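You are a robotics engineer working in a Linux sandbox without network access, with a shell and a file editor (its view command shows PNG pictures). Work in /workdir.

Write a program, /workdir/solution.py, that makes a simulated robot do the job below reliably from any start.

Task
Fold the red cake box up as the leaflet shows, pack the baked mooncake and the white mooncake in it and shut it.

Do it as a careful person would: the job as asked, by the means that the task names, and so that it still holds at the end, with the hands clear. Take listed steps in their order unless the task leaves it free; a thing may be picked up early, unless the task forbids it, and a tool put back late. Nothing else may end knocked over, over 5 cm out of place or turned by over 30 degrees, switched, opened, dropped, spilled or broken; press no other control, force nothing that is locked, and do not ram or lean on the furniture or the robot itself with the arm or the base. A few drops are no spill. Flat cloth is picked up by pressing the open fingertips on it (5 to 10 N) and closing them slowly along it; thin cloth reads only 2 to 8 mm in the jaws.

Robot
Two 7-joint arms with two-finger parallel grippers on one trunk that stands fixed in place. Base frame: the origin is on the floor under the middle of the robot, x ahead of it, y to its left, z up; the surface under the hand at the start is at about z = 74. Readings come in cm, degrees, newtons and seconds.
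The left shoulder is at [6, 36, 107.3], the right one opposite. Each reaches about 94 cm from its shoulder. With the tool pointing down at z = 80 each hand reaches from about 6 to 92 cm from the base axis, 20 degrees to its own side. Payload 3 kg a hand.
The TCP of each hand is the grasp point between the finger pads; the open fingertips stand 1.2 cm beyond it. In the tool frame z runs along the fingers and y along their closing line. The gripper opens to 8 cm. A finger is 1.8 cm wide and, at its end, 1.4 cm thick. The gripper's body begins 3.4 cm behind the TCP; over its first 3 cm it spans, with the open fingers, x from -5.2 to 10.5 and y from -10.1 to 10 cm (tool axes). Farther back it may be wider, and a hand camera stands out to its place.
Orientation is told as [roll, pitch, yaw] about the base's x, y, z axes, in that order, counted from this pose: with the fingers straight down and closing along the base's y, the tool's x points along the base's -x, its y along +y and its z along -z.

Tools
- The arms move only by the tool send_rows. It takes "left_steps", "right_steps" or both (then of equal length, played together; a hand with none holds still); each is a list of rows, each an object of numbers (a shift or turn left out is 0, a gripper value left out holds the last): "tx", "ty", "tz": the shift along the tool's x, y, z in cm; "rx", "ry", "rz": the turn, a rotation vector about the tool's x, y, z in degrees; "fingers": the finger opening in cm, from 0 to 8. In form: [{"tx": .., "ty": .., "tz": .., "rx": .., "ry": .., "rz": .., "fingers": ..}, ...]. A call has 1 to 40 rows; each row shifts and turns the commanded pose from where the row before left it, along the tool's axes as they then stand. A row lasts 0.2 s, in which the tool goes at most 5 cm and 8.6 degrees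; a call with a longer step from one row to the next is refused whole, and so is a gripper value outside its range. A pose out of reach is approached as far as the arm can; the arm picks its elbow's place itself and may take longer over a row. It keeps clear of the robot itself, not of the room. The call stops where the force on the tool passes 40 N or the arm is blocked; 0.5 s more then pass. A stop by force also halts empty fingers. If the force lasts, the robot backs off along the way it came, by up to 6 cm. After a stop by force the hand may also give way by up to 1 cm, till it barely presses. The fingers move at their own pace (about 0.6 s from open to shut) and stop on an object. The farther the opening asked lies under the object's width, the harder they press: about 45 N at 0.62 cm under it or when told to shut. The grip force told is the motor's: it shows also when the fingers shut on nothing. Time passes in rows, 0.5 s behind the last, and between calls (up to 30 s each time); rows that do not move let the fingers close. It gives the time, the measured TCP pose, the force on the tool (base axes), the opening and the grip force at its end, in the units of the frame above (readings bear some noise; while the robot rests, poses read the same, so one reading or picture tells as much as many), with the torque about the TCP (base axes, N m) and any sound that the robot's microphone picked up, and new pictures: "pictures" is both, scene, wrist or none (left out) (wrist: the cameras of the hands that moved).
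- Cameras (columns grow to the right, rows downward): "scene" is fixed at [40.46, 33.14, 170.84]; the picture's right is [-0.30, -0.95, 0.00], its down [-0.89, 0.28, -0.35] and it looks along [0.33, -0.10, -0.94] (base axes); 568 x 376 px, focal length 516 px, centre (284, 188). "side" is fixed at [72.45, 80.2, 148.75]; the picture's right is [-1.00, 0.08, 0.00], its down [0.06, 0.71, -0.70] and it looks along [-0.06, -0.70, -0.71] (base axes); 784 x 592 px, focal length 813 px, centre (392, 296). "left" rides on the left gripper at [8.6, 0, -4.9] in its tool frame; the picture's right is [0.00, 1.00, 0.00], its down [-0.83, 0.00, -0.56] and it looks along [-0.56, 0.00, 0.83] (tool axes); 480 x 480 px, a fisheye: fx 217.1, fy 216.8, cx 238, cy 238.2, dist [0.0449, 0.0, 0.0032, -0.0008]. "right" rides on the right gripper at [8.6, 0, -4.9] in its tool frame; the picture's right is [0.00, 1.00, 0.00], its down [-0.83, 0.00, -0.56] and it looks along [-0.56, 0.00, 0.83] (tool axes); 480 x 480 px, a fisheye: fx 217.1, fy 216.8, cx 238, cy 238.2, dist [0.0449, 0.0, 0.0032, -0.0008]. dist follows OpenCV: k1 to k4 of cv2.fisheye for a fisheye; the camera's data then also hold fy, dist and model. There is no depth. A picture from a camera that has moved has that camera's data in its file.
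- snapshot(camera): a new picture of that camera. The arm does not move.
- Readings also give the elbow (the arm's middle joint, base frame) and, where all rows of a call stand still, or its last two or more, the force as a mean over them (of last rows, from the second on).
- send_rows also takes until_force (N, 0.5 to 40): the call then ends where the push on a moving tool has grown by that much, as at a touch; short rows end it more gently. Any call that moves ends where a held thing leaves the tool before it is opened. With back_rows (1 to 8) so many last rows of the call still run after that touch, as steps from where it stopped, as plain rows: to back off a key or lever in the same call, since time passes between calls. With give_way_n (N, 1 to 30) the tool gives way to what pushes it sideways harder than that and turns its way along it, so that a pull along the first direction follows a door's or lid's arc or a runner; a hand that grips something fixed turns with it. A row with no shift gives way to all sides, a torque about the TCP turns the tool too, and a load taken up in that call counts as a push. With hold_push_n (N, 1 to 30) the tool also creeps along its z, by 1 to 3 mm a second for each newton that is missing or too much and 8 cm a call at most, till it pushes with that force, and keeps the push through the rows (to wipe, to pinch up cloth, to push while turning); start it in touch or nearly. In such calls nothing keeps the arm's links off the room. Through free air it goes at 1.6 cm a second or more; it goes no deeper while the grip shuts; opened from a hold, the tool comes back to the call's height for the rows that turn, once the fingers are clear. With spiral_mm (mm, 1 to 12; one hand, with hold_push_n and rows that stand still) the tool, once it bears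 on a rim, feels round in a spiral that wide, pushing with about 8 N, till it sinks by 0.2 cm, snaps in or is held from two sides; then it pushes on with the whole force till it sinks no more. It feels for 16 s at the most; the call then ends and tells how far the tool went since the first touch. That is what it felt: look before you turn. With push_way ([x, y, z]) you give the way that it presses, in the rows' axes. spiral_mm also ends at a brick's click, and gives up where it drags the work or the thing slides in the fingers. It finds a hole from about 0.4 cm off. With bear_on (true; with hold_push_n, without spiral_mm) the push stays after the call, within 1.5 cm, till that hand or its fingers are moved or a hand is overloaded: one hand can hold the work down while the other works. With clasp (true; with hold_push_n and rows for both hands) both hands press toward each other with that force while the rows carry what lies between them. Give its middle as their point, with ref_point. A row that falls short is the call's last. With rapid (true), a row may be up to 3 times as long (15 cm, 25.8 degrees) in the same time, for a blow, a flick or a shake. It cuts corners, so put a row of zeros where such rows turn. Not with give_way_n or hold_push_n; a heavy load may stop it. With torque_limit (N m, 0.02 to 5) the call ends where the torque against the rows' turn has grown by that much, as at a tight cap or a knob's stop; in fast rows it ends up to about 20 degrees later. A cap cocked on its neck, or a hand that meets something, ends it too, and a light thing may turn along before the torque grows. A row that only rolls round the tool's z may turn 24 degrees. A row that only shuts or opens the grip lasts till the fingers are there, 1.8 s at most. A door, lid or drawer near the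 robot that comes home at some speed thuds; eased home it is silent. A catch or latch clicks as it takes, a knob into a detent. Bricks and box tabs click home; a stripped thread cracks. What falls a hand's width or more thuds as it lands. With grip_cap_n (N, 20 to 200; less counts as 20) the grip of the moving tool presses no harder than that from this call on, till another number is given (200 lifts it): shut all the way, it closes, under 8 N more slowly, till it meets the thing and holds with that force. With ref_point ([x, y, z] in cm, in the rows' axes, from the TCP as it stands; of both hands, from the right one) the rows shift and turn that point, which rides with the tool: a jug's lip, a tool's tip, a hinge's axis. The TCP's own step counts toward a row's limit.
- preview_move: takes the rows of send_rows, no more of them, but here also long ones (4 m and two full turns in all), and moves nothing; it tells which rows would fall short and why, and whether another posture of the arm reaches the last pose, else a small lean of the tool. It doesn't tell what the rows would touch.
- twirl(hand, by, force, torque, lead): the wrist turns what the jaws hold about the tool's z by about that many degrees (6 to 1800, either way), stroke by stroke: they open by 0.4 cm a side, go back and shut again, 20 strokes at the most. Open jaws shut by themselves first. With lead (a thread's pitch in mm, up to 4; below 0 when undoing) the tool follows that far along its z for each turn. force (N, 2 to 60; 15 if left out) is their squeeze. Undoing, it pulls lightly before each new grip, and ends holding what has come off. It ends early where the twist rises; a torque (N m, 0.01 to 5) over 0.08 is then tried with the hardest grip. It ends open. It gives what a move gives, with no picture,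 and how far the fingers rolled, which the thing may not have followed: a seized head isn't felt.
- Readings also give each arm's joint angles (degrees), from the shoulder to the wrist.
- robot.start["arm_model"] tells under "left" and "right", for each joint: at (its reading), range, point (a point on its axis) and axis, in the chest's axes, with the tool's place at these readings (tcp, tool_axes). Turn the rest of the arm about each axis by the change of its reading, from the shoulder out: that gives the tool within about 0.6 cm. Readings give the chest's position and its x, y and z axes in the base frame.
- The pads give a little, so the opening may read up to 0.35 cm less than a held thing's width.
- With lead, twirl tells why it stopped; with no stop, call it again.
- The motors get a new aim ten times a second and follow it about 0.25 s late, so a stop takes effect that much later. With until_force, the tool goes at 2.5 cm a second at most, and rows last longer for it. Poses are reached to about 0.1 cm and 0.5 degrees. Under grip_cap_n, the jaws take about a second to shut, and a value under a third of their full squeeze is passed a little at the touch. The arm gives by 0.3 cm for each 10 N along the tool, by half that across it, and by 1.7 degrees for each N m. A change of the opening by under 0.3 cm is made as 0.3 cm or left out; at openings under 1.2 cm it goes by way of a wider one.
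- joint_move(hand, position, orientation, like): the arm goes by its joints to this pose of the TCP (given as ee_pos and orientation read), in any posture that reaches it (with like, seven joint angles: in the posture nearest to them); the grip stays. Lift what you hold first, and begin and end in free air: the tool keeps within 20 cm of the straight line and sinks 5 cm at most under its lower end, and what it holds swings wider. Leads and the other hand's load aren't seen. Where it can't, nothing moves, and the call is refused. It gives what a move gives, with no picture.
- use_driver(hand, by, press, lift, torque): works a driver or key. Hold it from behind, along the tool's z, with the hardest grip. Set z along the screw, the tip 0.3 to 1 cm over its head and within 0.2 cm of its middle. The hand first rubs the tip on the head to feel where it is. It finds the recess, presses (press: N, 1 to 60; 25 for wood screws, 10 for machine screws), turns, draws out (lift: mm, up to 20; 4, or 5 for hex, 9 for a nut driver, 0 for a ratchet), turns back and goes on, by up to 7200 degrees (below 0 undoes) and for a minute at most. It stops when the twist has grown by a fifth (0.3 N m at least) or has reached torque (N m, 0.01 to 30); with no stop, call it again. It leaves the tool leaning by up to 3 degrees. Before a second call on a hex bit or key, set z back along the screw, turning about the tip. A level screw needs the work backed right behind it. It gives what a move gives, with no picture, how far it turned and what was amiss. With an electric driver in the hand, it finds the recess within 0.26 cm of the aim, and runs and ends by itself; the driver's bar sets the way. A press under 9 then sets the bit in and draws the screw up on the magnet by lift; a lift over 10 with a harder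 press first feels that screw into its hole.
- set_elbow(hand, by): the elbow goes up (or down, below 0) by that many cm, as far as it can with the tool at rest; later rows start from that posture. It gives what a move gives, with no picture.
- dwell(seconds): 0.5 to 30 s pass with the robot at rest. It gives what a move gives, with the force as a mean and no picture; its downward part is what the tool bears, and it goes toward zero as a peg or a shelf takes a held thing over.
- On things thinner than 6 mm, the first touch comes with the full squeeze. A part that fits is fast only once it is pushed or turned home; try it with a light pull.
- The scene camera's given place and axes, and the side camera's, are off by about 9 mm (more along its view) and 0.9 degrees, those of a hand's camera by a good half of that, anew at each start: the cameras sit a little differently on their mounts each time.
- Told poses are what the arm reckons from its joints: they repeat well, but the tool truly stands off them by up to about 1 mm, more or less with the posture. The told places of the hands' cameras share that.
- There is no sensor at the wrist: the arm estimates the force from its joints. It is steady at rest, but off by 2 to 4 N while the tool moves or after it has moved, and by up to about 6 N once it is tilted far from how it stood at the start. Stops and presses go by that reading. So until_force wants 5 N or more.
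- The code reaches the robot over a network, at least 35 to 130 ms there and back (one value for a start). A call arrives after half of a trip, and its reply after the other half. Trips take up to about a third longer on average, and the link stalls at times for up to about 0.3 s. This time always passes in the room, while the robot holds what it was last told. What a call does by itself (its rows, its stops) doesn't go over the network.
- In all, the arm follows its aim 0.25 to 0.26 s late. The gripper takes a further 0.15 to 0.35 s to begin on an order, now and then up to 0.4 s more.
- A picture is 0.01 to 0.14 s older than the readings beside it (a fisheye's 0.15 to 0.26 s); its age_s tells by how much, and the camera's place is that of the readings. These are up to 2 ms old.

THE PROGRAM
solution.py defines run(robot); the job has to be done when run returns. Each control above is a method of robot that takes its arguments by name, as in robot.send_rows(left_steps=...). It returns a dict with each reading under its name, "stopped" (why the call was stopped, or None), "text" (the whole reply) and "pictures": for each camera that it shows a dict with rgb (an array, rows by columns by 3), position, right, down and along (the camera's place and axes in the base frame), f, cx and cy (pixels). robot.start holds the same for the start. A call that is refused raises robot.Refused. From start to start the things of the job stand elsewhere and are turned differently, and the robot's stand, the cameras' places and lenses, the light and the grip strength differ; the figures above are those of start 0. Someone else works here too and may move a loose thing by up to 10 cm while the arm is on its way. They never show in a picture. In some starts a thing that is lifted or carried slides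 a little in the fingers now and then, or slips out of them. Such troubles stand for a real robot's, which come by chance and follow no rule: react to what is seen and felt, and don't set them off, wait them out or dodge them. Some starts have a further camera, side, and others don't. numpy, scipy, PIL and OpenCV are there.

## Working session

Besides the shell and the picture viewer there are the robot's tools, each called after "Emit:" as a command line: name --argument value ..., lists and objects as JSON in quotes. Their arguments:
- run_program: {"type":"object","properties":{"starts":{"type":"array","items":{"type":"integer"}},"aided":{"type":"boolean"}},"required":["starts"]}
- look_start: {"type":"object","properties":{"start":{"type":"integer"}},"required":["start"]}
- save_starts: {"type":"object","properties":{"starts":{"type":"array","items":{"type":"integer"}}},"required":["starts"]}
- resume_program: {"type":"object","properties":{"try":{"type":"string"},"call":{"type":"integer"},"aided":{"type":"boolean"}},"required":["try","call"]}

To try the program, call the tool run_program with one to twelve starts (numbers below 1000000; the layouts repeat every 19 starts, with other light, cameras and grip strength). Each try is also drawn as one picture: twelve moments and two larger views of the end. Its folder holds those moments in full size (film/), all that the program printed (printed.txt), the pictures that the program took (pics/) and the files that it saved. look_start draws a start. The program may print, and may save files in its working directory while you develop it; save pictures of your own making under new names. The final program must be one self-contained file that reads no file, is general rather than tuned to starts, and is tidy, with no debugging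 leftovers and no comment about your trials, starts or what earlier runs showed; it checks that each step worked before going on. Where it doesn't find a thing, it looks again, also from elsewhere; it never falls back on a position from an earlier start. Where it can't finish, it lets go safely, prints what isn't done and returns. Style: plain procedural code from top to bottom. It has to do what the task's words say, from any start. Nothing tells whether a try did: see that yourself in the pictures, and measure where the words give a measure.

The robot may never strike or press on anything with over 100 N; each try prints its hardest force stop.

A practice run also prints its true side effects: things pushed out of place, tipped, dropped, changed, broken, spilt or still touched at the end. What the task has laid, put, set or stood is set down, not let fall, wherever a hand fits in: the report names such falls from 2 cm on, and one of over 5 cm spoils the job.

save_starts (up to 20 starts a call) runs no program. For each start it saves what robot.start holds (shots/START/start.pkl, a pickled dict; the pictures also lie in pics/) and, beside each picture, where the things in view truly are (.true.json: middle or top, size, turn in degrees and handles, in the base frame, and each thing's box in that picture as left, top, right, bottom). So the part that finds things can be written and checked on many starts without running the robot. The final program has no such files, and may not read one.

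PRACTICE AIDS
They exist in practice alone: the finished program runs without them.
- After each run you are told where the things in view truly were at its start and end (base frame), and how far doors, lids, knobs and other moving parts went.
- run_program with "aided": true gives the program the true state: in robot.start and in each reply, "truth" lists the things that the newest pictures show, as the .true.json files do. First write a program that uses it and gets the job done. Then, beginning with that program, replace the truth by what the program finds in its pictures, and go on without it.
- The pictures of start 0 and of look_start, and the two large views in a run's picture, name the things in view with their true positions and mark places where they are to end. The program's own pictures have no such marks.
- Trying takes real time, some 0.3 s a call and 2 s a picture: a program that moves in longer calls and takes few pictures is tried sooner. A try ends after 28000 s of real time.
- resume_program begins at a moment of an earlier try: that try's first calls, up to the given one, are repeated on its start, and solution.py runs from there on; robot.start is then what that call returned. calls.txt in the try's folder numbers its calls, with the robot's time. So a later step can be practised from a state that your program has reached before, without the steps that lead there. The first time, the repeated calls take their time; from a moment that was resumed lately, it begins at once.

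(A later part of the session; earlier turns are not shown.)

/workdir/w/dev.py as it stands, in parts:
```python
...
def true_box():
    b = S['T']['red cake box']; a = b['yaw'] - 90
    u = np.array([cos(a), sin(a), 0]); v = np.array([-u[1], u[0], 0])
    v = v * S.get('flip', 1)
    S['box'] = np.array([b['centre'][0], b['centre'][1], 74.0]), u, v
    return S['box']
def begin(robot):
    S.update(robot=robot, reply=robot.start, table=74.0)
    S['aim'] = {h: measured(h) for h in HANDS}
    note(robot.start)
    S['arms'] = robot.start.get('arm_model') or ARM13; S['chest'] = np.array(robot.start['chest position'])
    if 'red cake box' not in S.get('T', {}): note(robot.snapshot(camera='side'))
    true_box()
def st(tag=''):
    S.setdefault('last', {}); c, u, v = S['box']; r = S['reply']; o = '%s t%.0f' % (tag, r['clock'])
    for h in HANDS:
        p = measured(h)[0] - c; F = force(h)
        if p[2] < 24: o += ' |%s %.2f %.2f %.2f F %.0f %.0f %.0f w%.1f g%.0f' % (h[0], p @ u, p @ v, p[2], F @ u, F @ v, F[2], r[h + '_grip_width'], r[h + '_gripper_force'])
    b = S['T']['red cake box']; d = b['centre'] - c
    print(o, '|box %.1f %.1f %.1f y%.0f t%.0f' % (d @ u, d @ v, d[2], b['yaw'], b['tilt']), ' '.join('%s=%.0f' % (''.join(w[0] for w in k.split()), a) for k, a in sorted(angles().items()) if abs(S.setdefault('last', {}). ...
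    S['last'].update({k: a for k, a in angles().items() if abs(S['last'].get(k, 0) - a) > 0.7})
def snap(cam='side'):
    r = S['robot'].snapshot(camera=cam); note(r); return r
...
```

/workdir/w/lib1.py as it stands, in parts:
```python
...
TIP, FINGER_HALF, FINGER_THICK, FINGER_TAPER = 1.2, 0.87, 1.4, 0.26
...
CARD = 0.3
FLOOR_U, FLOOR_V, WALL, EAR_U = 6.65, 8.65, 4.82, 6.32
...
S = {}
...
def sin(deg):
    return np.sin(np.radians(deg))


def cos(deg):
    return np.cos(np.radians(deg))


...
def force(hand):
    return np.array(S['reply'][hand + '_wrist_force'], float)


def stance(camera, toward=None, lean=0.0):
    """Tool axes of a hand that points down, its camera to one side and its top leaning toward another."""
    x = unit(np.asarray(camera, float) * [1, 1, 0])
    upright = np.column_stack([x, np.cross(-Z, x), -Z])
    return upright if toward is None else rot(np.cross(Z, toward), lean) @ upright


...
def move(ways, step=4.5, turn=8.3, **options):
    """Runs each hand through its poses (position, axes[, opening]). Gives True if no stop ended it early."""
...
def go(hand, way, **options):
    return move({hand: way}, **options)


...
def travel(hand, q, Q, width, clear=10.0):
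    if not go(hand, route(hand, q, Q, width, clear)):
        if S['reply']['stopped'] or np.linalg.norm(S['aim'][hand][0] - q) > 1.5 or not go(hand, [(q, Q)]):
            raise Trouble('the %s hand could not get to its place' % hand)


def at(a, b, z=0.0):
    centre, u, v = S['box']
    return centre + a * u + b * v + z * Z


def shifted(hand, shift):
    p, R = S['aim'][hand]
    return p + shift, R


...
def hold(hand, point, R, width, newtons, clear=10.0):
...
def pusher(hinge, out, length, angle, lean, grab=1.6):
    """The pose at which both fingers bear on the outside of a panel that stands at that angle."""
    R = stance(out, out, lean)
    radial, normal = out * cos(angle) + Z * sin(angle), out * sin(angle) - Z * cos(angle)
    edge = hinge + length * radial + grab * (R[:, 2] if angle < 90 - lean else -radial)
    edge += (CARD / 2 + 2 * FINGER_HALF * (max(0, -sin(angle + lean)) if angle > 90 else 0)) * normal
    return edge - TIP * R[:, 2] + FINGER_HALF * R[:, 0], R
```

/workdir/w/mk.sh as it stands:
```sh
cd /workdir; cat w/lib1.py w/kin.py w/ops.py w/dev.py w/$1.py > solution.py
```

View /workdir/w/blank.png

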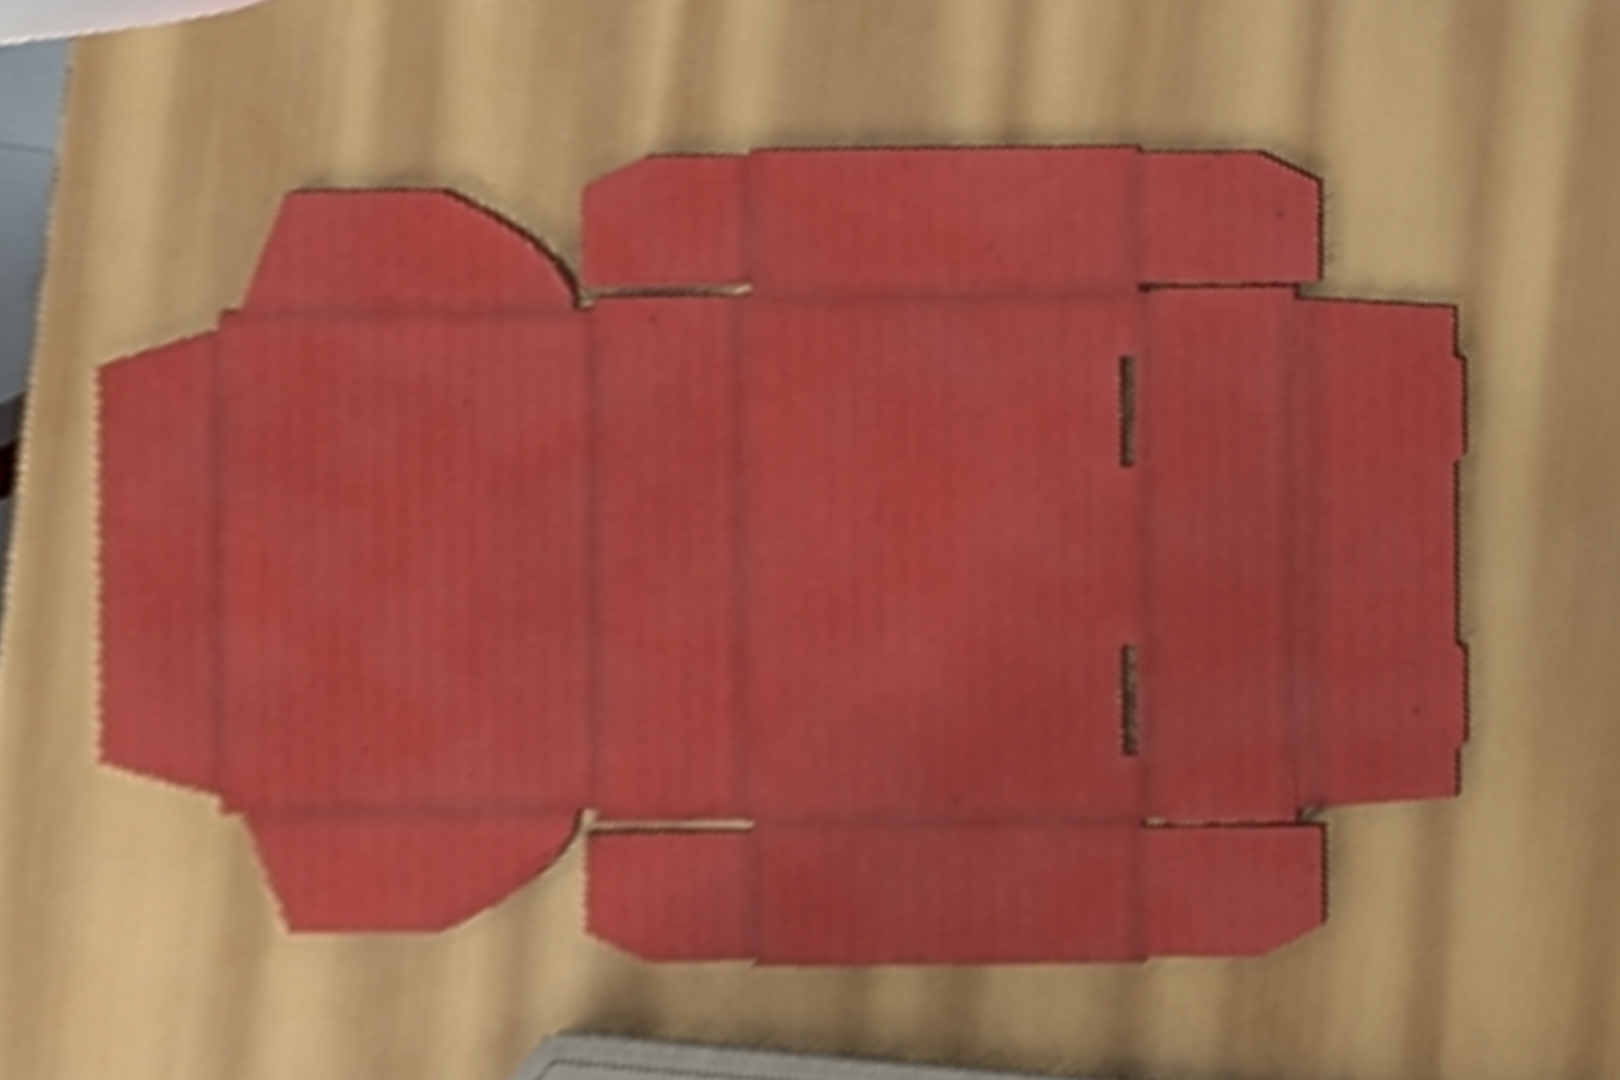

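```bash
cd /workdir; cat > w/f13.py <<'E'

def nudge(a, z, lean, across=0.0):
    c, u, v = S['box']
    R = stance(-u, -u, lean)
    return at(a, across, z) - TIP * R[:, 2] + FINGER_HALF * R[:, 0], R

def peg(end, side, angle, R, radius=3.3):
    c, u, v = S['box']
    along, normal = end * u * cos(angle) - side * v * sin(angle), end * u * sin(angle) + side * v * cos(angle)
    gap = CARD / 2 + FINGER_HALF * abs(normal @ u) + 1.8 * abs(normal @ v)
    return at(end * EAR_U, side * FLOOR_V, 3.0) + radius * along + gap * normal - TIP * R[:, 2], R

def run(robot):
    begin(robot); c, u, v = true_box()
    hold('right', at(6.4, 0, 4.8), stance(u, u, 42), 8, 20, 10); st('hold wall')
    R = stance(-u, -u, 5)
    for side in (1, -1):
        travel('left', peg(-1, side, 68, R)[0], R, 0, 8.5)
        for a0, a1 in [(68, 150), (150, 165), (165, 172), (172, 178), (178, 100)]:
            go('left', [peg(-1, side, a, R) for a in np.linspace(a0, a1, int(abs(a1 - a0) / 10) + 2)[1:]]); st('E %d' % a1)
        go('left', [peg(-1, side, 75, R), (peg(-1, side, 75, R)[0] + 4 * Z, R)]); st('rest')
    p, R = nudge(-22.4, -1.6, 50)
    travel('left', p - 3 * u, R, 8); go('left', [(p, R)], step=0.6); st('under')
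    for k in [(-22.2, 1, 50), (-21, 5, 50), (-18.5, 9, 50), (-15, 12, 50), (-11.5, 13, 50), (-10.7, 10, 50), (-11, 7, 50), (-11.2, 4.5, 50), (-10.3, 4.8, 50), (-9.3, 5.2, 48), (-8.5, 5.0, 45), (-7.7, 4.3, 40), (-7.0, 4.0, 40), (-6.6, 4.0, 40), (-6.2, 4.0, 40)]:
        ok = go('left', [nudge(*k)], step=0.7); st(str(k))
        if k[0] in (-11.2, -6.6): snap()
        if not ok or force('left') @ u < -20: break
    for k in [(-8, 4.0, 40), (-11, 3, 45), (-14, 3, 50), (-24, 5, 50)]:
        ok = go('left', [nudge(*k)], step=1); st(str(k))
    snap()
E
sh w/mk.sh f13
```

```text
(no output)
```

Emit:
resume_program --try "028_start13" --call 188 --aided true

```text
start 13: the program ran to its end; ended at 399 s after 40 calls; force stops 0; side effects: cake box roll is still touched; picture: runs/030_start13/film.png
truly, at the start (base frame, cm): red cake box middle [49.4, -31.2, 74.1], turned 94.0 degrees; baked mooncake middle [90.2, -31.5, 76.1], turned 7.0 degrees; red cake box inside top [49.2, -31.2, 74.3], turned 94.0 degrees; white mooncake middle [81.4, -29.5, 76.1], turned 7.0 degrees; red cake box back wall middle [40.3, -31.8, 74.1], turned to -0.0 degrees (shut 90.0, open 0.0); red cake box lid middle [31.8, -32.4, 74.1], turned to -0.0 degrees (shut 90.0, open 0.0); red cake box left lid wing middle [32.2, -42.4, 74.1], turned to 0.0 degrees (shut 90.0, open 0.0); red cake box left back ear middle [41.2, -42.8, 74.1], turned to 0.0 degrees (shut 90.0, open 0.0); red cake box lid flap middle [23.7, -33.0, 74.1], turned to 0.0 degrees (shut 90.0, open 0.0); red cake box right lid wing middle [30.8, -22.5, 74.1], turned to 0.0 degrees (shut 90.0, open 0.0); red cake box left side middle [50.2, -42.2, 74.1], turned to 0.0 degrees (shut 90.0,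 open 0.0); red cake box right back ear middle [39.6, -20.8, 74.1], turned to 0.0 degrees (shut 90.0, open 0.0); red cake box right side middle [48.6, -20.1, 74.1], turned to 0.0 degrees (shut 90.0, open 0.0); red cake box front wall middle [58.4, -30.5, 74.1], turned to -0.0 degrees (shut 90.0, open 0.0); red cake box left front ear middle [59.4, -41.5, 74.1], turned to -0.0 degrees (shut 90.0, open 0.0); red cake box wall top middle [61.2, -30.3, 74.1], turned to -0.0 degrees (shut 90.0, open 0.0)
truly, at the end (base frame, cm): red cake box middle [49.1, -18.8, 74.2], turned 0.0 degrees; baked mooncake middle [90.2, -31.5, 76.1], turned 7.0 degrees; red cake box inside top [49.1, -18.6, 74.3], turned 0.0 degrees; white mooncake middle [81.4, -29.5, 76.1], turned 7.0 degrees; red cake box wall top middle [49.1, -25.2, 79.0], turned to 81.4 degrees (shut 90.0, open 0.0); red cake box inner wall middle [49.1, -24.8, 76.7], turned to 97.6 degrees (shut 90.0, open 0.0); red cake box front wall middle [49.1, -25.5, 76.6], turned to 89.5 degrees (shut 90.0, open 0.0); red cake box lid middle [49.1, -4.2, 81.7], turned to 6.6 degrees (shut 90.0, open 0.0); red cake box left side middle [40.5, -18.8, 76.6], turned to 90.1 degrees (shut 90.0, open 0.0); red cake box right side middle [57.8, -18.8, 76.6], turned to 89.7 degrees (shut 90.0, open 0.0); red cake box lid flap middle [49.1, -1.4, 87.6], turned to 87.3 degrees (shut 90.0, open 0.0); red cake box left back ear middle [43.2, -12.6, 76.5], turned to 91.6 degrees (shut 90.0, open 0.0); red cake box right back ear middle [55.1, -12.5, 76.6], turned to 90.3 degrees (shut 90.0, open 0.0); red cake box left lid wing middle [41.2, -5.3, 83.1], turned to 98.3 degrees (shut 90.0, open 0.0); red cake box right lid wing middle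 [57.3, -5.3, 83.1], turned to 91.3 degrees (shut 90.0, open 0.0); red cake box back wall middle [49.1, -10.3, 75.7], turned to 39.9 degrees (shut 90.0, open 0.0)
truly, parts that move: red cake box back wall turns from 90 (shut) to 0 (open) degrees: -0 at the start, -1.4 to 90.5 on the way, 39.9 at the end; red cake box lid turns from 90 (shut) to 0 (open) degrees: -0 at the start, -0.4 to 14.6 on the way, 6.6 at the end; red cake box left lid wing turns from 90 (shut) to 0 (open) degrees: 0 at the start, 0 to 98.3 on the way, 98.3 at the end; red cake box left back ear turns from 90 (shut) to 0 (open) degrees: 0 at the start, 0 to 172 on the way, 91.6 at the end; red cake box lid flap turns from 90 (shut) to 0 (open) degrees: 0 at the start, 0 to 87.3 on the way, 87.3 at the end; red cake box right lid wing turns from 90 (shut) to 0 (open) degrees: 0 at the start, 0 to 91.3 on the way, 91.3 at the end; red cake box left side turns from 90 (shut) to 0 (open) degrees: 0 at the start, 0 to 90.7 on the way, 90.1 at the end; red cake box right back ear turns from 90 (shut) to 0 (open) degrees: 0 at the start, 0 to 169.3 on the way, 90.3 at the end
7 0.17 6.65 F -2 -2 22 w8.0 g0 |box 0.1 0.1 0.2 y0 t0  
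(-22.2, 1, 50) t373 |l -23.67 0.02 1.08 F -0 -0 -3 w8.0 g0 |r 6.65 0.17 6.65 F -0 -2 22 w8.0 g0 |box 0.1 0.1 0.3 y0 t1 bw=4 l=3 
(-21, 5, 50) t374 |l -22.50 -0.05 5.16 F -1 0 -2 w8.0 g0 |r 6.75 0.18 6.66 F 2 -4 22 w8.0 g0 |box 0.1 0.1 0.5 y0 t3 bw=11 fw=90 l=9 
(-18.5, 9, 50) t376 |l -20.01 -0.01 9.10 F -0 -1 -3 w8.0 g0 |r 6.81 0.19 6.66 F 4 -4 22 w8.0 g0 |box 0.1 0.2 0.6 y0 t4 bw=23 l=13 
(-15, 12, 50) t378 |l -16.45 -0.08 12.13 F 0 -0 -2 w8.0 g0 |r 6.82 0.21 6.65 F 4 -3 22 w8.0 g0 |box 0.1 0.2 0.6 y0 t4 bw=42 
(-11.5, 13, 50) t380 |l -12.96 -0.02 13.08 F -1 -0 -3 w8.0 g0 |r 6.76 0.22 6.65 F 2 -2 22 w8.0 g0 |box 0.1 0.2 0.5 y0 t3 bw=59 l=11 
(-10.7, 10, 50) t382 |l -12.21 -0.01 10.07 F -1 0 -2 w8.0 g0 |r 6.66 0.21 6.66 F 0 -3 22 w8.0 g0 |box 0.1 0.2 0.3 y0 t1 bw=62 fw=90 l=9 
(-11, 7, 50) t383 |l -12.50 0.02 6.99 F 0 -0 -1 w8.0 g0 |r 6.64 0.22 6.66 F 0 -2 21 w8.0 g0 |box 0.1 0.2 0.2 y0 t1 bw=56 l=15 
(-11.2, 4.5, 50) t384 |l -12.69 -0.02 4.56 F -1 -1 -1 w8.0 g0 |r 6.64 0.22 6.66 F 0 -2 21 w8.0 g0 |box 0.1 0.2 0.3 y0 t1 bw=53 l=13 
(-10.3, 4.8, 50) t386 |l -11.81 0.03 4.87 F -1 -0 -2 w8.0 g0 |r 6.65 0.22 6.66 F 0 -2 21 w8.0 g0 |box 0.1 0.2 0.3 y0 t1 bw=57 
(-9.3, 5.2, 48) t386 |l -10.78 0.04 5.32 F -1 0 -2 w8.0 g0 |r 6.66 0.23 6.66 F 1 -2 21 w8.0 g0 |box 0.1 0.2 0.3 y0 t1 bw=62 l=14 
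(-8.5, 5.0, 45) t388 |l -9.99 0.00 5.14 F -0 -1 -1 w8.0 g0 |r 6.66 0.23 6.66 F 1 -1 21 w8.0 g0 |box 0.1 0.2 0.3 y0 t1 bw=68 l=13 
(-7.7, 4.3, 40) t388 |l -9.33 0.10 5.13 F -6 -1 10 w8.0 g0 |r 6.55 0.23 6.65 F -1 -0 20 w8.0 g0 |box 0.1 0.2 0.1 y0 t0 bw=77 l=10 
(-7.0, 4.0, 40) t389 |l -8.51 0.12 5.24 F -5 -2 19 w8.0 g0 |r 6.55 0.23 6.65 F -1 0 20 w8.0 g0 |box 0.1 0.2 0.1 y0 t0 bw=87 l=7 
(-6.6, 4.0, 40) t390 |l -8.23 0.02 4.15 F -3 1 -2 w8.0 g0 |r 6.64 0.23 6.63 F 1 -0 19 w8.0 g0 |box 0.1 0.2 0.2 y0 t1 bw=90 
(-6.2, 4.0, 40) t391 |l -8.01 0.20 4.28 F -8 -0 0 w8.0 g0 |r 6.81 0.24 6.66 F 4 -2 21 w8.0 g0 |box 0.1 0.2 0.6 y0 t4 fw=90 
(-8, 4.0, 40) t392 |l -9.44 -0.01 4.30 F -0 -0 -2 w8.0 g0 |r 6.65 0.23 6.64 F 0 -2 21 w8.0 g0 |box 0.1 0.2 0.2 y0 t1 bw=76 fw=90 l=8 
(-11, 3, 45) t394 |l -12.51 0.09 3.09 F -1 1 -1 w8.0 g0 |r 6.61 0.23 6.64 F -0 -2 21 w8.0 g0 |box 0.1 0.2 0.2 y0 t0 bw=57 
(-14, 3, 50) t395 |l -15.50 0.06 2.98 F 0 -1 -2 w8.0 g0 |r 6.60 0.23 6.64 F -0 -2 21 w8.0 g0 |box 0.1 0.2 0.2 y0 t0 bw=44 l=7 
(-24, 5, 50) t399 |l -25.49 0.03 5.00 F 2 1 -1 w8.0 g0 |r 6.61 0.23 6.64 F -0 -1 21 w8.0 g0 |box 0.1 0.2 0.2 y0 t0
```

```bash
cd /workdir; head -18 runs/030_start13/printed.txt | cut -c1-200
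```

```text
hold wall t348 |l -33.54 2.91 15.49 F 1 -0 -1 w5.0 g0 |r 6.47 0.06 6.67 F -2 -5 21 w8.0 g0 |box 0.0 0.0 0.2 y0 t0 bw=-1 fw=90 iw=98 lbe=76 ls=91 lf=87 rbe=80 rfe=90 rlw=91 rs=90 wt=81 
E 150 t352 |l -4.69 5.11 4.14 F -2 -0 -2 w0.0 g32 |r 6.48 0.09 6.66 F -2 -5 23 w8.0 g0 |box 0.0 0.1 0.2 y0 t0 llw=98 rbe=140 
E 165 t353 |l -3.85 5.74 4.18 F -2 -1 -2 w0.0 g32 |r 6.49 0.10 6.66 F -2 -5 23 w8.0 g0 |box 0.0 0.1 0.2 y0 t0 rbe=155 
E 172 t354 |l -3.45 6.17 4.20 F -2 -1 -2 w0.0 g32 |r 6.49 0.11 6.66 F -2 -4 22 w8.0 g0 |box 0.0 0.1 0.2 y0 t0 rbe=163 
E 178 t354 |l -3.27 6.56 4.14 F -1 -1 1 w0.0 g32 |r 6.49 0.11 6.66 F -2 -5 23 w8.0 g0 |box 0.0 0.1 0.2 y0 t0 rbe=169 
E 100 t356 |l -7.17 5.15 4.23 F 0 -0 -1 w0.0 g32 |r 6.49 0.11 6.66 F -2 -5 23 w8.0 g0 |box 0.0 0.1 0.2 y0 t0 rbe=97 
rest t357 |l -8.84 5.85 8.12 F 0 0 -2 w0.0 g32 |r 6.49 0.11 6.66 F -2 -4 22 w8.0 g0 |box 0.1 0.1 0.2 y0 t0 rbe=90 
E 150 t361 |l -4.67 -5.12 4.17 F -1 0 -1 w0.0 g32 |r 6.52 0.14 6.65 F -2 -5 23 w8.0 g0 |box 0.1 0.1 0.2 y0 t0 lbe=145 
E 165 t362 |l -3.79 -5.66 4.17 F -0 1 -1 w0.0 g32 |r 6.52 0.15 6.65 F -2 -5 22 w8.0 g0 |box 0.1 0.1 0.2 y0 t0 lbe=160 
E 172 t363 |l -3.48 -6.14 4.18 F -2 1 1 w0.0 g32 |r 6.52 0.15 6.65 F -2 -5 22 w8.0 g0 |box 0.1 0.1 0.1 y0 t0 lbe=168 
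E 178 t364 |l -3.24 -6.43 4.21 F -1 4 -1 w0.0 g32 |r 6.53 0.15 6.65 F -2 -6 22 w8.0 g0 |box 0.1 0.1 0.1 y0 t0 lbe=172 
E 100 t366 |l -7.11 -5.16 4.18 F 0 -2 -0 w0.0 g32 |r 6.55 0.15 6.65 F -3 -2 22 w8.0 g0 |box 0.1 0.1 0.2 y0 t0 lbe=98 
rest t367 |l -8.68 -5.84 8.04 F 0 -0 -2 w0.0 g32 |r 6.55 0.16 6.65 F -3 -2 21 w8.0 g0 |box 0.1 0.1 0.2 y0 t0 lbe=92 
under t371 |l -23.94 0.06 -1.49 F -1 0 -1 w8.0 g0 |r 6.57 0.17 6.65 F -2 -2 22 w8.0 g0 |box 0.1 0.1 0.2 y0 t0  
(-22.2, 1, 50) t373 |l -23.67 0.02 1.08 F -0 -0 -3 w8.0 g0 |r 6.65 0.17 6.65 F -0 -2 22 w8.0 g0 |box 0.1 0.1 0.3 y0 t1 bw=4 l=3 
(-21, 5, 50) t374 |l -22.50 -0.05 5.16 F -1 0 -2 w8.0 g0 |r 6.75 0.18 6.66 F 2 -4 22 w8.0 g0 |box 0.1 0.1 0.5 y0 t3 bw=11 fw=90 l=9 
(-18.5, 9, 50) t376 |l -20.01 -0.01 9.10 F -0 -1 -3 w8.0 g0 |r 6.81 0.19 6.66 F 4 -4 22 w8.0 g0 |box 0.1 0.2 0.6 y0 t4 bw=23 l=13 
(-15, 12, 50) t378 |l -16.45 -0.08 12.13 F 0 -0 -2 w8.0 g0 |r 6.82 0.21 6.65 F 4 -3 22 w8.0 g0 |box 0.1 0.2 0.6 y0 t4 bw=42 
```

```bash
cd /workdir
tail -2 runs/030_start13/calls.txt | cut -c1-150; cat > w/f14.py <<'E'

def nudge(out, a, z, lean, across=0.0):
    R = stance(out, out, lean)
    return at(a, across, z) - TIP * R[:, 2] + FINGER_HALF * R[:, 0], R

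def lid_pose(b, l, lean, d):
    c, u, v = S['box']
    return pusher(at(-FLOOR_U - WALL * cos(b), 0, 0.15 + WALL * sin(b)), -u, d, b + l, lean, 0)

def run(robot):
    begin(robot); c, u, v = true_box()
    go('right', [shifted('right', 1.5 * Z + u)])
    c, u, v = true_box()
    go('right', [nudge(u, 8.5, 6.5, 48), nudge(u, 8, 4.2, 48), nudge(u, 6.9, 4.2, 48)], step=1); st('stop')
    go('left', [lid_pose(40, 5, 48, 10.5)[:1] + (stance(-u, -u, 48), 6)]); st('at lid')
    for k in [(55, 8, 48, 10), (75, 10, 48, 9), (88, 12, 48, 7), (90, 20, 48, 5), (90, 35, 45, 4.5), (90, 50, 40, 4.5), (90, 60, 35, 4.5), (90, 67, 35, 4.5)]:
        go('left', [lid_pose(*k)], step=0.6); st(str(k))
    snap()
    for k in [(7.3, 4.4), (7.3, 7.2), (6.0, 7.2), (5.4, 7.2), (4.9, 7.2)]:
        go('right', [nudge(u, *k, 48)], step=0.5); st('R' + str(k))
    snap()
    for k, r in [((90, 71, 35, 4.5), (5.0, 6.8)), ((90, 75, 35, 4.5), (5.1, 6.6)), ((90, 78, 35, 4.5), (5.3, 6.6))]:
        move({'left': [lid_pose(*k)], 'right': [nudge(u, *r, 48)]}, step=0.3); st(str(k))
    go('right', [nudge(u, 8, 6.8, 48), nudge(u, 8, 4.2, 48), nudge(u, 7.0, 4.2, 48)], step=0.7); st('stop')
    snap()
    for k in [(90, 83, 35, 4.5), (90, 87, 35, 4.5), (90, 90, 35, 4.5), (90, 93, 35, 4.5), (90, 96, 35, 4.5)]:
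        go('left', [lid_pose(*k)], step=0.3); st(str(k))
    for k in [0.3, 0.3, 0.5, 1, 5]:
        go('left', [shifted('left', k * Z)], step=0.5); st('up')
    snap()
E
sh w/mk.sh f14
```

```text
227 398.9 s send_rows
228 399.0 s snapshot
```

Emit:
resume_program --try "030_start13" --call 228 --aided true

```text
start 13: the program ran to its end; ended at 435 s after 34 calls; force stops 0; side effects: cake box front is still touched; cake box lid is still touched; picture: runs/031_start13/film.png
truly, at the start (base frame, cm): red cake box middle [49.4, -31.2, 74.1], turned 94.0 degrees; baked mooncake middle [90.2, -31.5, 76.1], turned 7.0 degrees; red cake box inside top [49.2, -31.2, 74.3], turned 94.0 degrees; white mooncake middle [81.4, -29.5, 76.1], turned 7.0 degrees; red cake box back wall middle [40.3, -31.8, 74.1], turned to -0.0 degrees (shut 90.0, open 0.0); red cake box lid middle [31.8, -32.4, 74.1], turned to -0.0 degrees (shut 90.0, open 0.0); red cake box left lid wing middle [32.2, -42.4, 74.1], turned to 0.0 degrees (shut 90.0, open 0.0); red cake box left back ear middle [41.2, -42.8, 74.1], turned to 0.0 degrees (shut 90.0, open 0.0); red cake box lid flap middle [23.7, -33.0, 74.1], turned to 0.0 degrees (shut 90.0, open 0.0); red cake box right lid wing middle [30.8, -22.5, 74.1], turned to 0.0 degrees (shut 90.0, open 0.0); red cake box left side middle [50.2, -42.2, 74.1], turned to 0.0 degrees (shut 90.0, open 0.0); red cake box right back ear middle [39.6, -20.8, 74.1], turned to 0.0 degrees (shut 90.0, open 0.0); red cake box right side middle [48.6, -20.1, 74.1], turned to 0.0 degrees (shut 90.0, open 0.0); red cake box front wall middle [58.4, -30.5, 74.1], turned to -0.0 degrees (shut 90.0, open 0.0); red cake box left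 front ear middle [59.4, -41.5, 74.1], turned to -0.0 degrees (shut 90.0, open 0.0); red cake box wall top middle [61.2, -30.3, 74.1], turned to -0.0 degrees (shut 90.0, open 0.0)
truly, at the end (base frame, cm): red cake box middle [48.9, -30.5, 74.2], turned 0.0 degrees; baked mooncake middle [90.2, -31.5, 76.1], turned 7.0 degrees; red cake box inside top [48.9, -30.3, 74.3], turned 0.0 degrees; white mooncake middle [81.4, -29.5, 76.1], turned 7.0 degrees; red cake box lid flap middle [48.9, -17.8, 90.3], turned to 87.3 degrees (shut 90.0, open 0.0); red cake box lid middle [48.9, -18.7, 83.8], turned to 7.0 degrees (shut 90.0, open 0.0); red cake box back wall middle [48.9, -22.6, 76.2], turned to 57.9 degrees (shut 90.0, open 0.0); red cake box right back ear middle [54.9, -24.2, 76.6], turned to 89.9 degrees (shut 90.0, open 0.0); red cake box left back ear middle [42.9, -24.2, 76.6], turned to 91.2 degrees (shut 90.0, open 0.0); red cake box inner wall middle [48.9, -36.5, 76.7], turned to 97.2 degrees (shut 90.0, open 0.0); red cake box right side middle [57.5, -30.5, 76.6], turned to 89.5 degrees (shut 90.0, open 0.0); red cake box left side middle [40.2, -30.5, 76.6], turned to 89.9 degrees (shut 90.0, open 0.0); red cake box left lid wing middle [40.9, -20.1, 84.8], turned to 98.3 degrees (shut 90.0, open 0.0); red cake box right lid wing middle [57.0, -20.2, 84.8], turned to 91.2 degrees (shut 90.0, open 0.0); red cake box front wall middle [48.9, -37.2, 76.6], turned to 89.5 degrees (shut 90.0, open 0.0); cake box leaflet middle [56.8, -61.5, 87.3], turned -162.0 degrees
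truly, parts that move: red cake box back wall turns from 90 (shut) to 0 (open) degrees: -0 at the start, -1.4 to 92.4 on the way, 57.9 at the end; red cake box lid turns from 90 (shut) to 0 (open) degrees: -0 at the start, -0.4 to 14.6 on the way, 7 at the end; red cake box left lid wing turns from 90 (shut) to 0 (open) degrees: 0 at the start, 0 to 98.3 on the way, 98.3 at the end; red cake box left back ear turns from 90 (shut) to 0 (open) degrees: 0 at the start, 0 to 172 on the way, 91.2 at the end; red cake box lid flap turns from 90 (shut) to 0 (open) degrees: 0 at the start, 0 to 87.3 on the way, 87.3 at the end; red cake box right lid wing turns from 90 (shut) to 0 (open) degrees: 0 at the start, 0 to 91.3 on the way, 91.2 at the end; red cake box left side turns from 90 (shut) to 0 (open) degrees: 0 at the start, 0 to 90.7 on the way, 89.9 at the end; red cake box right back ear turns from 90 (shut) to 0 (open) degrees: 0 at the start, 0 to 169.3 on the way, 89.9 at the end
0 g0 |box 1.0 0.1 1.6 y0 t13 bw=92 lbe=156 l=8 rbe=156 
(90, 67, 35, 4.5) t414 |l -5.66 0.73 8.01 F -36 0 8 w6.0 g0 |r 10.00 0.16 4.40 F 34 -1 -8 w8.0 g0 |box 1.2 0.1 1.5 y0 t11  
R(7.3, 4.4) t415 |l -5.53 0.68 7.90 F -34 0 6 w6.0 g0 |r 10.21 0.13 4.57 F 32 -2 -7 w8.0 g0 |box 1.4 0.1 1.4 y0 t11  
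R(7.3, 7.2) t417 |l -4.08 0.03 7.68 F -0 -0 -0 w6.0 g0 |r 8.74 -0.02 7.40 F -1 -2 -1 w8.0 g0 |box 11.9 -0.1 0.1 y0 t0 bw=58 fw=90 lbe=92 l=7 rbe=91 rfe=90 
R(6.0, 7.2) t418 |l -4.11 0.04 7.71 F -0 -1 -0 w6.0 g0 |r 7.43 -0.02 7.42 F 1 -0 -1 w8.0 g0 |box 10.6 -0.1 0.2 y0 t0 bw=62 lbe=91 l=8 rbe=90 
R(5.4, 7.2) t419 |l -4.11 0.04 7.71 F -0 -1 -0 w6.0 g0 |r 6.89 0.04 7.46 F 1 -1 -1 w8.0 g0 |box 10.1 -0.1 0.2 y0 t0 bw=63 
R(4.9, 7.2) t420 |l -4.11 0.04 7.71 F -0 -0 -0 w6.0 g0 |r 6.43 -0.01 7.47 F 0 -2 -1 w8.0 g0 |box 9.6 -0.1 0.1 y0 t0 bw=65 
(90, 71, 35, 4.5) t421 |l -4.00 0.08 7.51 F -0 -1 -1 w6.0 g0 |r 6.44 -0.01 7.01 F 1 -1 0 w8.0 g0 |box 9.5 -0.1 0.2 y0 t0  
(90, 75, 35, 4.5) t422 |l -3.89 0.01 7.39 F -0 -0 -1 w6.0 g0 |r 6.55 0.03 6.83 F 0 -1 -0 w8.0 g0 |box 9.6 -0.1 0.2 y0 t0  
(90, 78, 35, 4.5) t422 |l -3.77 0.04 7.15 F 0 -0 -1 w6.0 g0 |r 6.79 -0.03 6.82 F -0 -1 -2 w8.0 g0 |box 9.8 -0.1 0.2 y0 t0  
stop t425 |l -3.75 0.05 7.16 F 0 0 -1 w6.0 g0 |r 8.47 0.05 4.46 F 0 1 -1 w8.0 g0 |box 10.8 -0.1 0.1 y0 t0 bw=61 
(90, 83, 35, 4.5) t426 |l -3.69 0.05 6.97 F 0 0 -0 w6.0 g0 |r 8.50 0.02 4.48 F -1 0 -1 w8.0 g0 |box 10.9 -0.1 0.2 y0 t0  
(90, 87, 35, 4.5) t427 |l -3.56 0.10 6.75 F -1 -0 -0 w6.0 g0 |r 8.50 0.03 4.47 F -1 1 -2 w8.0 g0 |box 11.0 -0.1 0.2 y0 t0  
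(90, 90, 35, 4.5) t427 |l -3.54 0.05 6.63 F -0 0 -2 w6.0 g0 |r 8.50 0.03 4.47 F -1 1 -2 w8.0 g0 |box 11.1 -0.1 0.2 y0 t0 bw=60 
(90, 93, 35, 4.5) t428 |l -3.46 0.07 6.41 F 0 -1 -1 w6.0 g0 |r 8.50 0.03 4.47 F -1 1 -2 w8.0 g0 |box 11.2 -0.1 0.2 y0 t0  
(90, 96, 35, 4.5) t429 |l -3.44 0.07 6.32 F 1 -1 -1 w6.0 g0 |r 8.50 0.03 4.47 F -1 1 -1 w8.0 g0 |box 11.3 -0.1 0.2 y0 t0 bw=59 
up t430 |l -3.44 0.08 6.57 F 2 -0 -1 w6.0 g0 |r 8.50 0.02 4.47 F -1 1 -1 w8.0 g0 |box 11.4 -0.1 0.2 y0 t0  
up t430 |l -3.44 0.04 6.89 F 1 0 -1 w6.0 g0 |r 8.50 0.02 4.47 F -0 0 -1 w8.0 g0 |box 11.5 -0.1 0.2 y0 t0  
up t431 |l -3.45 0.04 7.39 F -1 1 -1 w6.0 g0 |r 8.50 0.03 4.47 F -0 0 -1 w8.0 g0 |box 11.5 -0.1 0.2 y0 t1  
up t432 |l -3.45 -0.01 8.41 F 0 -1 -3 w6.0 g0 |r 8.50 0.03 4.48 F -0 1 -1 w8.0 g0 |box 11.4 -0.1 0.3 y0 t2  
up t435 |l -3.43 0.01 13.38 F -0 -1 -2 w6.0 g0 |r 8.50 0.03 4.47 F 0 0 -2 w8.0 g0 |box 11.5 -0.1 0.2 y0 t0 bw=58 l=7
```

```bash
cd /workdir; head -12 runs/031_start13/printed.txt | cut -c1-200
```

```text
  ! right None [-0.17  0.07 -0.77] [-0.07  0.1  -0.07] 
stop t402 |l -25.76 -0.07 4.98 F 2 1 -1 w8.0 g0 |r 8.37 -0.00 4.41 F 0 -1 -0 w8.0 g0 |box 0.0 0.0 0.1 y0 t0 fw=90 iw=98 lbe=92 llw=98 ls=90 l=6 lf=87 rbe=90 rfe=90 rlw=91 rs=90 wt=81 
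at lid t403 |l -19.35 0.06 10.72 F -0 -2 -2 w6.0 g0 |r 8.33 0.05 4.42 F 1 0 -1 w8.0 g0 |box 0.1 -0.1 0.1 y0 t0 bw=40 
(55, 8, 48, 10) t405 |l -15.55 0.07 13.08 F -0 -2 -1 w6.0 g0 |r 8.34 0.03 4.42 F 0 0 -1 w8.0 g0 |box 0.0 0.0 0.3 y0 t2 bw=54 l=7 
(75, 10, 48, 9) t407 |l -10.34 0.09 13.91 F 0 -0 -1 w6.0 g0 |r 8.34 0.03 4.42 F -0 0 -1 w8.0 g0 |box -1.1 0.0 2.7 y0 t23 bw=55 
(88, 12, 48, 7) t409 |l -7.23 0.03 12.08 F -0 -1 -0 w6.0 g0 |r 8.37 0.04 4.43 F 1 -0 -1 w8.0 g0 |box -1.2 0.1 3.7 y0 t32 bw=74 
(90, 20, 48, 5) t411 |l -6.67 0.15 10.00 F -4 -1 1 w6.0 g0 |r 8.56 0.01 4.40 F 5 -1 -4 w8.0 g0 |box -0.8 0.1 2.7 y0 t23 bw=90 fw=90 
(90, 35, 45, 4.5) t412 |l -6.37 0.29 9.15 F -15 -1 6 w6.0 g0 |r 9.07 0.03 4.37 F 15 -0 -7 w8.0 g0 |box 0.0 0.1 2.2 y0 t18 bw=91 lbe=112 rbe=112 rfe=91 
(90, 50, 40, 4.5) t413 |l -5.89 0.60 8.71 F -30 0 8 w6.0 g0 |r 9.64 0.10 4.35 F 28 -1 -8 w8.0 g0 |box 0.7 0.1 1.9 y0 t15 lbe=126 rbe=126 
(90, 60, 35, 4.5) t414 |l -5.70 0.79 8.31 F -34 -2 8 w6.0 g0 |r 9.87 0.15 4.38 F 32 -1 -8 w8.0 g0 |box 1.0 0.1 1.6 y0 t13 bw=92 lbe=156 l=8 rbe=156 
(90, 67, 35, 4.5) t414 |l -5.66 0.73 8.01 F -36 0 8 w6.0 g0 |r 10.00 0.16 4.40 F 34 -1 -8 w8.0 g0 |box 1.2 0.1 1.5 y0 t11  
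R(7.3, 4.4) t415 |l -5.53 0.68 7.90 F -34 0 6 w6.0 g0 |r 10.21 0.13 4.57 F 32 -2 -7 w8.0 g0 |box 1.4 0.1 1.4 y0 t11  
```

```bash
cd /workdir
cat > w/f14.py <<'E'

def nudge(out, a, z, lean, across=0.0):
    R = stance(out, out, lean)
    return at(a, across, z) - TIP * R[:, 2] + FINGER_HALF * R[:, 0], R

def lid_pose(b, l, lean, d):
    c, u, v = S['box']
    return pusher(at(-FLOOR_U - WALL * cos(b), 0, 0.15 + WALL * sin(b)), -u, d, b + l, lean, 0)

def run(robot):
    begin(robot); c, u, v = true_box()
    go('right', [shifted('right', 1.5 * Z)])
    c, u, v = true_box()
    hold('right', at(6.4, 0, 4.8), stance(u, u, 45), 8, 20, 7); st('hold wall')
    go('left', [lid_pose(40, 5, 48, 10.5)[:1] + (stance(-u, -u, 48), 6)]); st('at lid')
    for k in [(55, 8, 48, 10), (75, 10, 48, 9), (88, 12, 48, 7), (90, 20, 48, 6), (90, 35, 45, 5.5), (90, 50, 40, 5.5), (90, 58, 35, 5.5)]:
        go('left', [lid_pose(*k)], step=0.6); st(str(k))
        if np.linalg.norm(force('left')) > 20: return
    snap()
    go('right', [shifted('right', 1.0 * Z + 0.3 * u), nudge(u, 7.6, 7.0, 48)], step=0.5); st('off')
    go('left', [lid_pose(90, 67, 35, 5.5)], step=0.4); st('67')
    for k in [(6.0, 7.2), (5.4, 7.2), (4.9, 7.2)]:
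        go('right', [nudge(u, *k, 48)], step=0.5); st('R' + str(k))
    snap()
    for k, r in [((90, 71, 35, 5.5), (5.0, 6.8)), ((90, 75, 35, 5.5), (5.1, 6.6)), ((90, 78, 35, 5.5), (5.3, 6.6))]:
        move({'left': [lid_pose(*k)], 'right': [nudge(u, *r, 48)]}, step=0.3); st(str(k))
    go('right', [nudge(u, 8, 6.8, 48), nudge(u, 8, 4.2, 48), nudge(u, 7.0, 4.2, 48)], step=0.7); st('stop')
    snap()
    for k in [(90, 83, 35, 5.5), (90, 87, 35, 5.5), (90, 90, 35, 5.5), (90, 93, 35, 5.5), (90, 96, 35, 5.5)]:
        go('left', [lid_pose(*k)], step=0.3); st(str(k))
        if np.linalg.norm(force('left')) > 20: break
    for k in [0.3, 0.3, 0.5, 1, 5]:
        go('left', [shifted('left', k * Z)], step=0.5); st('up')
    snap()
E
sh w/mk.sh f14
```

```text
(no output)
```

Emit:
resume_program --try "030_start13" --call 228 --aided true

```text
start 13: the program ran to its end; ended at 437 s after 34 calls; force stops 0; side effects: cake box front is still touched; cake box lid is still touched; picture: runs/032_start13/film.png
truly, at the start (base frame, cm): red cake box middle [49.4, -31.2, 74.1], turned 94.0 degrees; baked mooncake middle [90.2, -31.5, 76.1], turned 7.0 degrees; red cake box inside top [49.2, -31.2, 74.3], turned 94.0 degrees; white mooncake middle [81.4, -29.5, 76.1], turned 7.0 degrees; red cake box back wall middle [40.3, -31.8, 74.1], turned to -0.0 degrees (shut 90.0, open 0.0); red cake box lid middle [31.8, -32.4, 74.1], turned to -0.0 degrees (shut 90.0, open 0.0); red cake box left lid wing middle [32.2, -42.4, 74.1], turned to 0.0 degrees (shut 90.0, open 0.0); red cake box left back ear middle [41.2, -42.8, 74.1], turned to 0.0 degrees (shut 90.0, open 0.0); red cake box lid flap middle [23.7, -33.0, 74.1], turned to 0.0 degrees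 (shut 90.0, open 0.0); red cake box right lid wing middle [30.8, -22.5, 74.1], turned to 0.0 degrees (shut 90.0, open 0.0); red cake box left side middle [50.2, -42.2, 74.1], turned to 0.0 degrees (shut 90.0, open 0.0); red cake box right back ear middle [39.6, -20.8, 74.1], turned to 0.0 degrees (shut 90.0, open 0.0); red cake box right side middle [48.6, -20.1, 74.1], turned to 0.0 degrees (shut 90.0, open 0.0); red cake box front wall middle [58.4, -30.5, 74.1], turned to -0.0 degrees (shut 90.0, open 0.0); red cake box left front ear middle [59.4, -41.5, 74.1], turned to -0.0 degrees (shut 90.0, open 0.0); red cake box wall top middle [61.2, -30.3, 74.1], turned to -0.0 degrees (shut 90.0, open 0.0)
truly, at the end (base frame, cm): red cake box middle [49.2, -19.1, 74.2], turned 0.0 degrees; baked mooncake middle [90.2, -31.5, 76.1], turned 7.0 degrees; white mooncake middle [81.4, -29.5, 76.1], turned 7.0 degrees; red cake box wall top middle [49.2, -25.5, 79.0], turned to 81.5 degrees (shut 90.0, open 0.0); red cake box front wall middle [49.2, -25.8, 76.6], turned to 89.5 degrees (shut 90.0, open 0.0); red cake box inner wall middle [49.2, -25.1, 76.7], turned to 97.6 degrees (shut 90.0, open 0.0); red cake box lid middle [49.3, -15.1, 83.4], turned to 58.1 degrees (shut 90.0, open 0.0); red cake box lid flap middle [49.2, -20.7, 86.7], turned to 87.6 degrees (shut 90.0, open 0.0); red cake box left lid wing middle [41.3, -16.6, 82.4], turned to 98.3 degrees (shut 90.0, open 0.0); red cake box right lid wing middle [57.4, -16.7, 82.4], turned to 91.3 degrees (shut 90.0, open 0.0); red cake box back wall middle [49.3, -11.8, 76.5], turned to 73.2 degrees (shut 90.0, open 0.0); red cake box left side middle [40.6, -19.1, 76.6], turned to 90.1 degrees (shut 90.0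, open 0.0); red cake box right side middle [57.9, -19.2, 76.6], turned to 89.7 degrees (shut 90.0, open 0.0); red cake box right back ear middle [55.2, -12.7, 76.6], turned to 88.5 degrees (shut 90.0, open 0.0); cake box leaflet middle [56.8, -61.5, 87.3], turned -162.0 degrees; cake board middle [85.8, -30.5, 74.4], turned 77.0 degrees
truly, parts that move: red cake box back wall turns from 90 (shut) to 0 (open) degrees: -0 at the start, -0 to 90.6 on the way, 73.2 at the end; red cake box lid turns from 90 (shut) to 0 (open) degrees: -0 at the start, -0 to 92.6 on the way, 58.1 at the end; red cake box left lid wing turns from 90 (shut) to 0 (open) degrees: 0 at the start, 0 to 98.3 on the way, 98.3 at the end; red cake box left back ear turns from 90 (shut) to 0 (open) degrees: 0 at the start, 0 to 91.6 on the way, 88.7 at the end; red cake box lid flap turns from 90 (shut) to 0 (open) degrees: 0 at the start, 0 to 115.4 on the way, 87.6 at the end; red cake box right lid wing turns from 90 (shut) to 0 (open) degrees: 0 at the start, 0 to 91.3 on the way, 91.3 at the end; red cake box left side turns from 90 (shut) to 0 (open) degrees: 0 at the start, 0 to 90.1 on the way, 90.1 at the end; red cake box right back ear turns from 90 (shut) to 0 (open) degrees: 0 at the start, 0 to 90.3 on the way, 88.5 at the end
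8, 35, 5.5) t415 |l -3.63 0.05 8.70 F -3 1 -0 w6.0 g1 |r 6.66 0.11 6.62 F -2 -2 20 w8.0 g0 |box 0.1 0.1 0.2 y0 t0 l=55 
off t418 |l -3.46 0.01 8.72 F -0 -0 2 w6.0 g0 |r 9.07 -0.03 7.15 F -2 -0 -2 w8.0 g0 |box 0.3 -0.0 0.1 y0 t0  
67 t418 |l -3.13 0.01 8.22 F -1 -2 2 w6.0 g0 |r 9.05 -0.05 7.15 F -2 -0 -2 w8.0 g0 |box 0.3 -0.0 0.1 y0 t0 l=64 
R(6.0, 7.2) t420 |l -3.12 0.02 8.19 F -0 -2 2 w6.0 g0 |r 7.46 -0.05 7.33 F 0 -1 -1 w8.0 g0 |box 0.3 -0.0 0.1 y0 t0 lf=95 
R(5.4, 7.2) t421 |l -3.13 0.02 8.19 F -1 -2 2 w6.0 g0 |r 6.95 -0.06 7.32 F 1 -0 -0 w8.0 g0 |box 0.3 -0.0 0.1 y0 t0 lf=104 
R(4.9, 7.2) t422 |l -3.13 0.02 8.19 F -1 -2 2 w6.0 g0 |r 6.39 -0.05 7.37 F 1 -0 -0 w8.0 g0 |box 0.3 -0.0 0.1 y0 t0 lf=113 
(90, 71, 35, 5.5) t423 |l -3.06 0.01 7.99 F -2 -1 1 w6.0 g0 |r 6.53 -0.03 7.00 F 1 -1 -2 w8.0 g0 |box 0.3 -0.0 0.1 y0 t0 l=68 
(90, 75, 35, 5.5) t423 |l -2.96 0.00 7.70 F -0 -1 4 w6.0 g0 |r 6.64 -0.02 6.77 F 0 -1 -1 w8.0 g0 |box 0.3 -0.0 0.1 y0 t0 l=73 lf=115 
(90, 78, 35, 5.5) t424 |l -2.88 0.02 7.58 F -1 -2 5 w6.0 g0 |r 6.78 -0.02 6.77 F 2 -1 -1 w8.0 g0 |box 0.3 -0.0 0.1 y0 t0 l=75 
stop t427 |l -2.86 0.05 7.50 F 1 -1 3 w6.0 g0 |r 8.56 -0.02 4.37 F -0 -1 -1 w8.0 g0 |box 0.3 -0.0 0.1 y0 t0 l=76 lf=98 
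(90, 83, 35, 5.5) t428 |l -2.73 0.07 7.17 F -1 -1 0 w6.0 g0 |r 8.57 -0.01 4.38 F 0 -1 -1 w8.0 g0 |box 0.3 0.1 0.1 y0 t0 l=81 lf=97 
(90, 87, 35, 5.5) t428 |l -2.64 0.01 6.91 F 0 -1 2 w6.0 g0 |r 8.57 -0.01 4.37 F 0 -1 -1 w8.0 g0 |box 0.3 0.1 0.1 y0 t0 l=85 lf=94 
(90, 90, 35, 5.5) t429 |l -2.56 0.01 6.63 F -1 -1 0 w6.0 g0 |r 8.57 -0.01 4.37 F -0 -1 -1 w8.0 g0 |box 0.3 0.1 0.1 y0 t0 l=90 lf=91 
(90, 93, 35, 5.5) t430 |l -2.49 0.06 6.47 F -1 -0 -0 w6.0 g0 |r 8.58 -0.01 4.37 F 0 -1 -2 w8.0 g0 |box 0.3 0.1 0.1 y0 t0 l=92 lf=88 
(90, 96, 35, 5.5) t431 |l -2.49 0.05 6.42 F -1 -2 4 w6.0 g0 |r 8.58 -0.02 4.38 F 0 -1 -1 w8.0 g0 |box 0.3 0.1 0.1 y0 t0  
up t432 |l -2.51 0.05 6.44 F -0 -1 -1 w6.0 g0 |r 8.58 -0.01 4.37 F 0 -1 -1 w8.0 g0 |box 0.3 0.1 0.1 y0 t0 lf=88 
up t432 |l -2.46 0.07 6.80 F -0 -1 -3 w6.0 g0 |r 8.57 -0.01 4.37 F 0 -1 -1 w8.0 g0 |box 0.3 0.1 0.1 y0 t0 bw=88 l=90 lf=90 
up t433 |l -2.44 0.04 7.32 F -1 0 -1 w6.0 g0 |r 8.57 -0.01 4.37 F 0 -1 -1 w8.0 g0 |box 0.3 0.1 0.1 y0 t0 bw=87 lbe=89 l=84 lf=92 
up t434 |l -2.44 0.02 8.23 F 1 -0 -0 w6.0 g0 |r 8.58 -0.01 4.37 F 0 -1 -1 w8.0 g0 |box 0.3 0.1 0.1 y0 t0 bw=86 l=74 lf=88 rbe=90 
up t436 |l -2.40 0.01 13.28 F -0 -0 -1 w6.0 g0 |r 8.57 -0.01 4.37 F 0 -1 -1 w8.0 g0 |box 0.3 0.1 0.2 y0 t0 bw=73 lbe=89 l=58 rbe=88
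```

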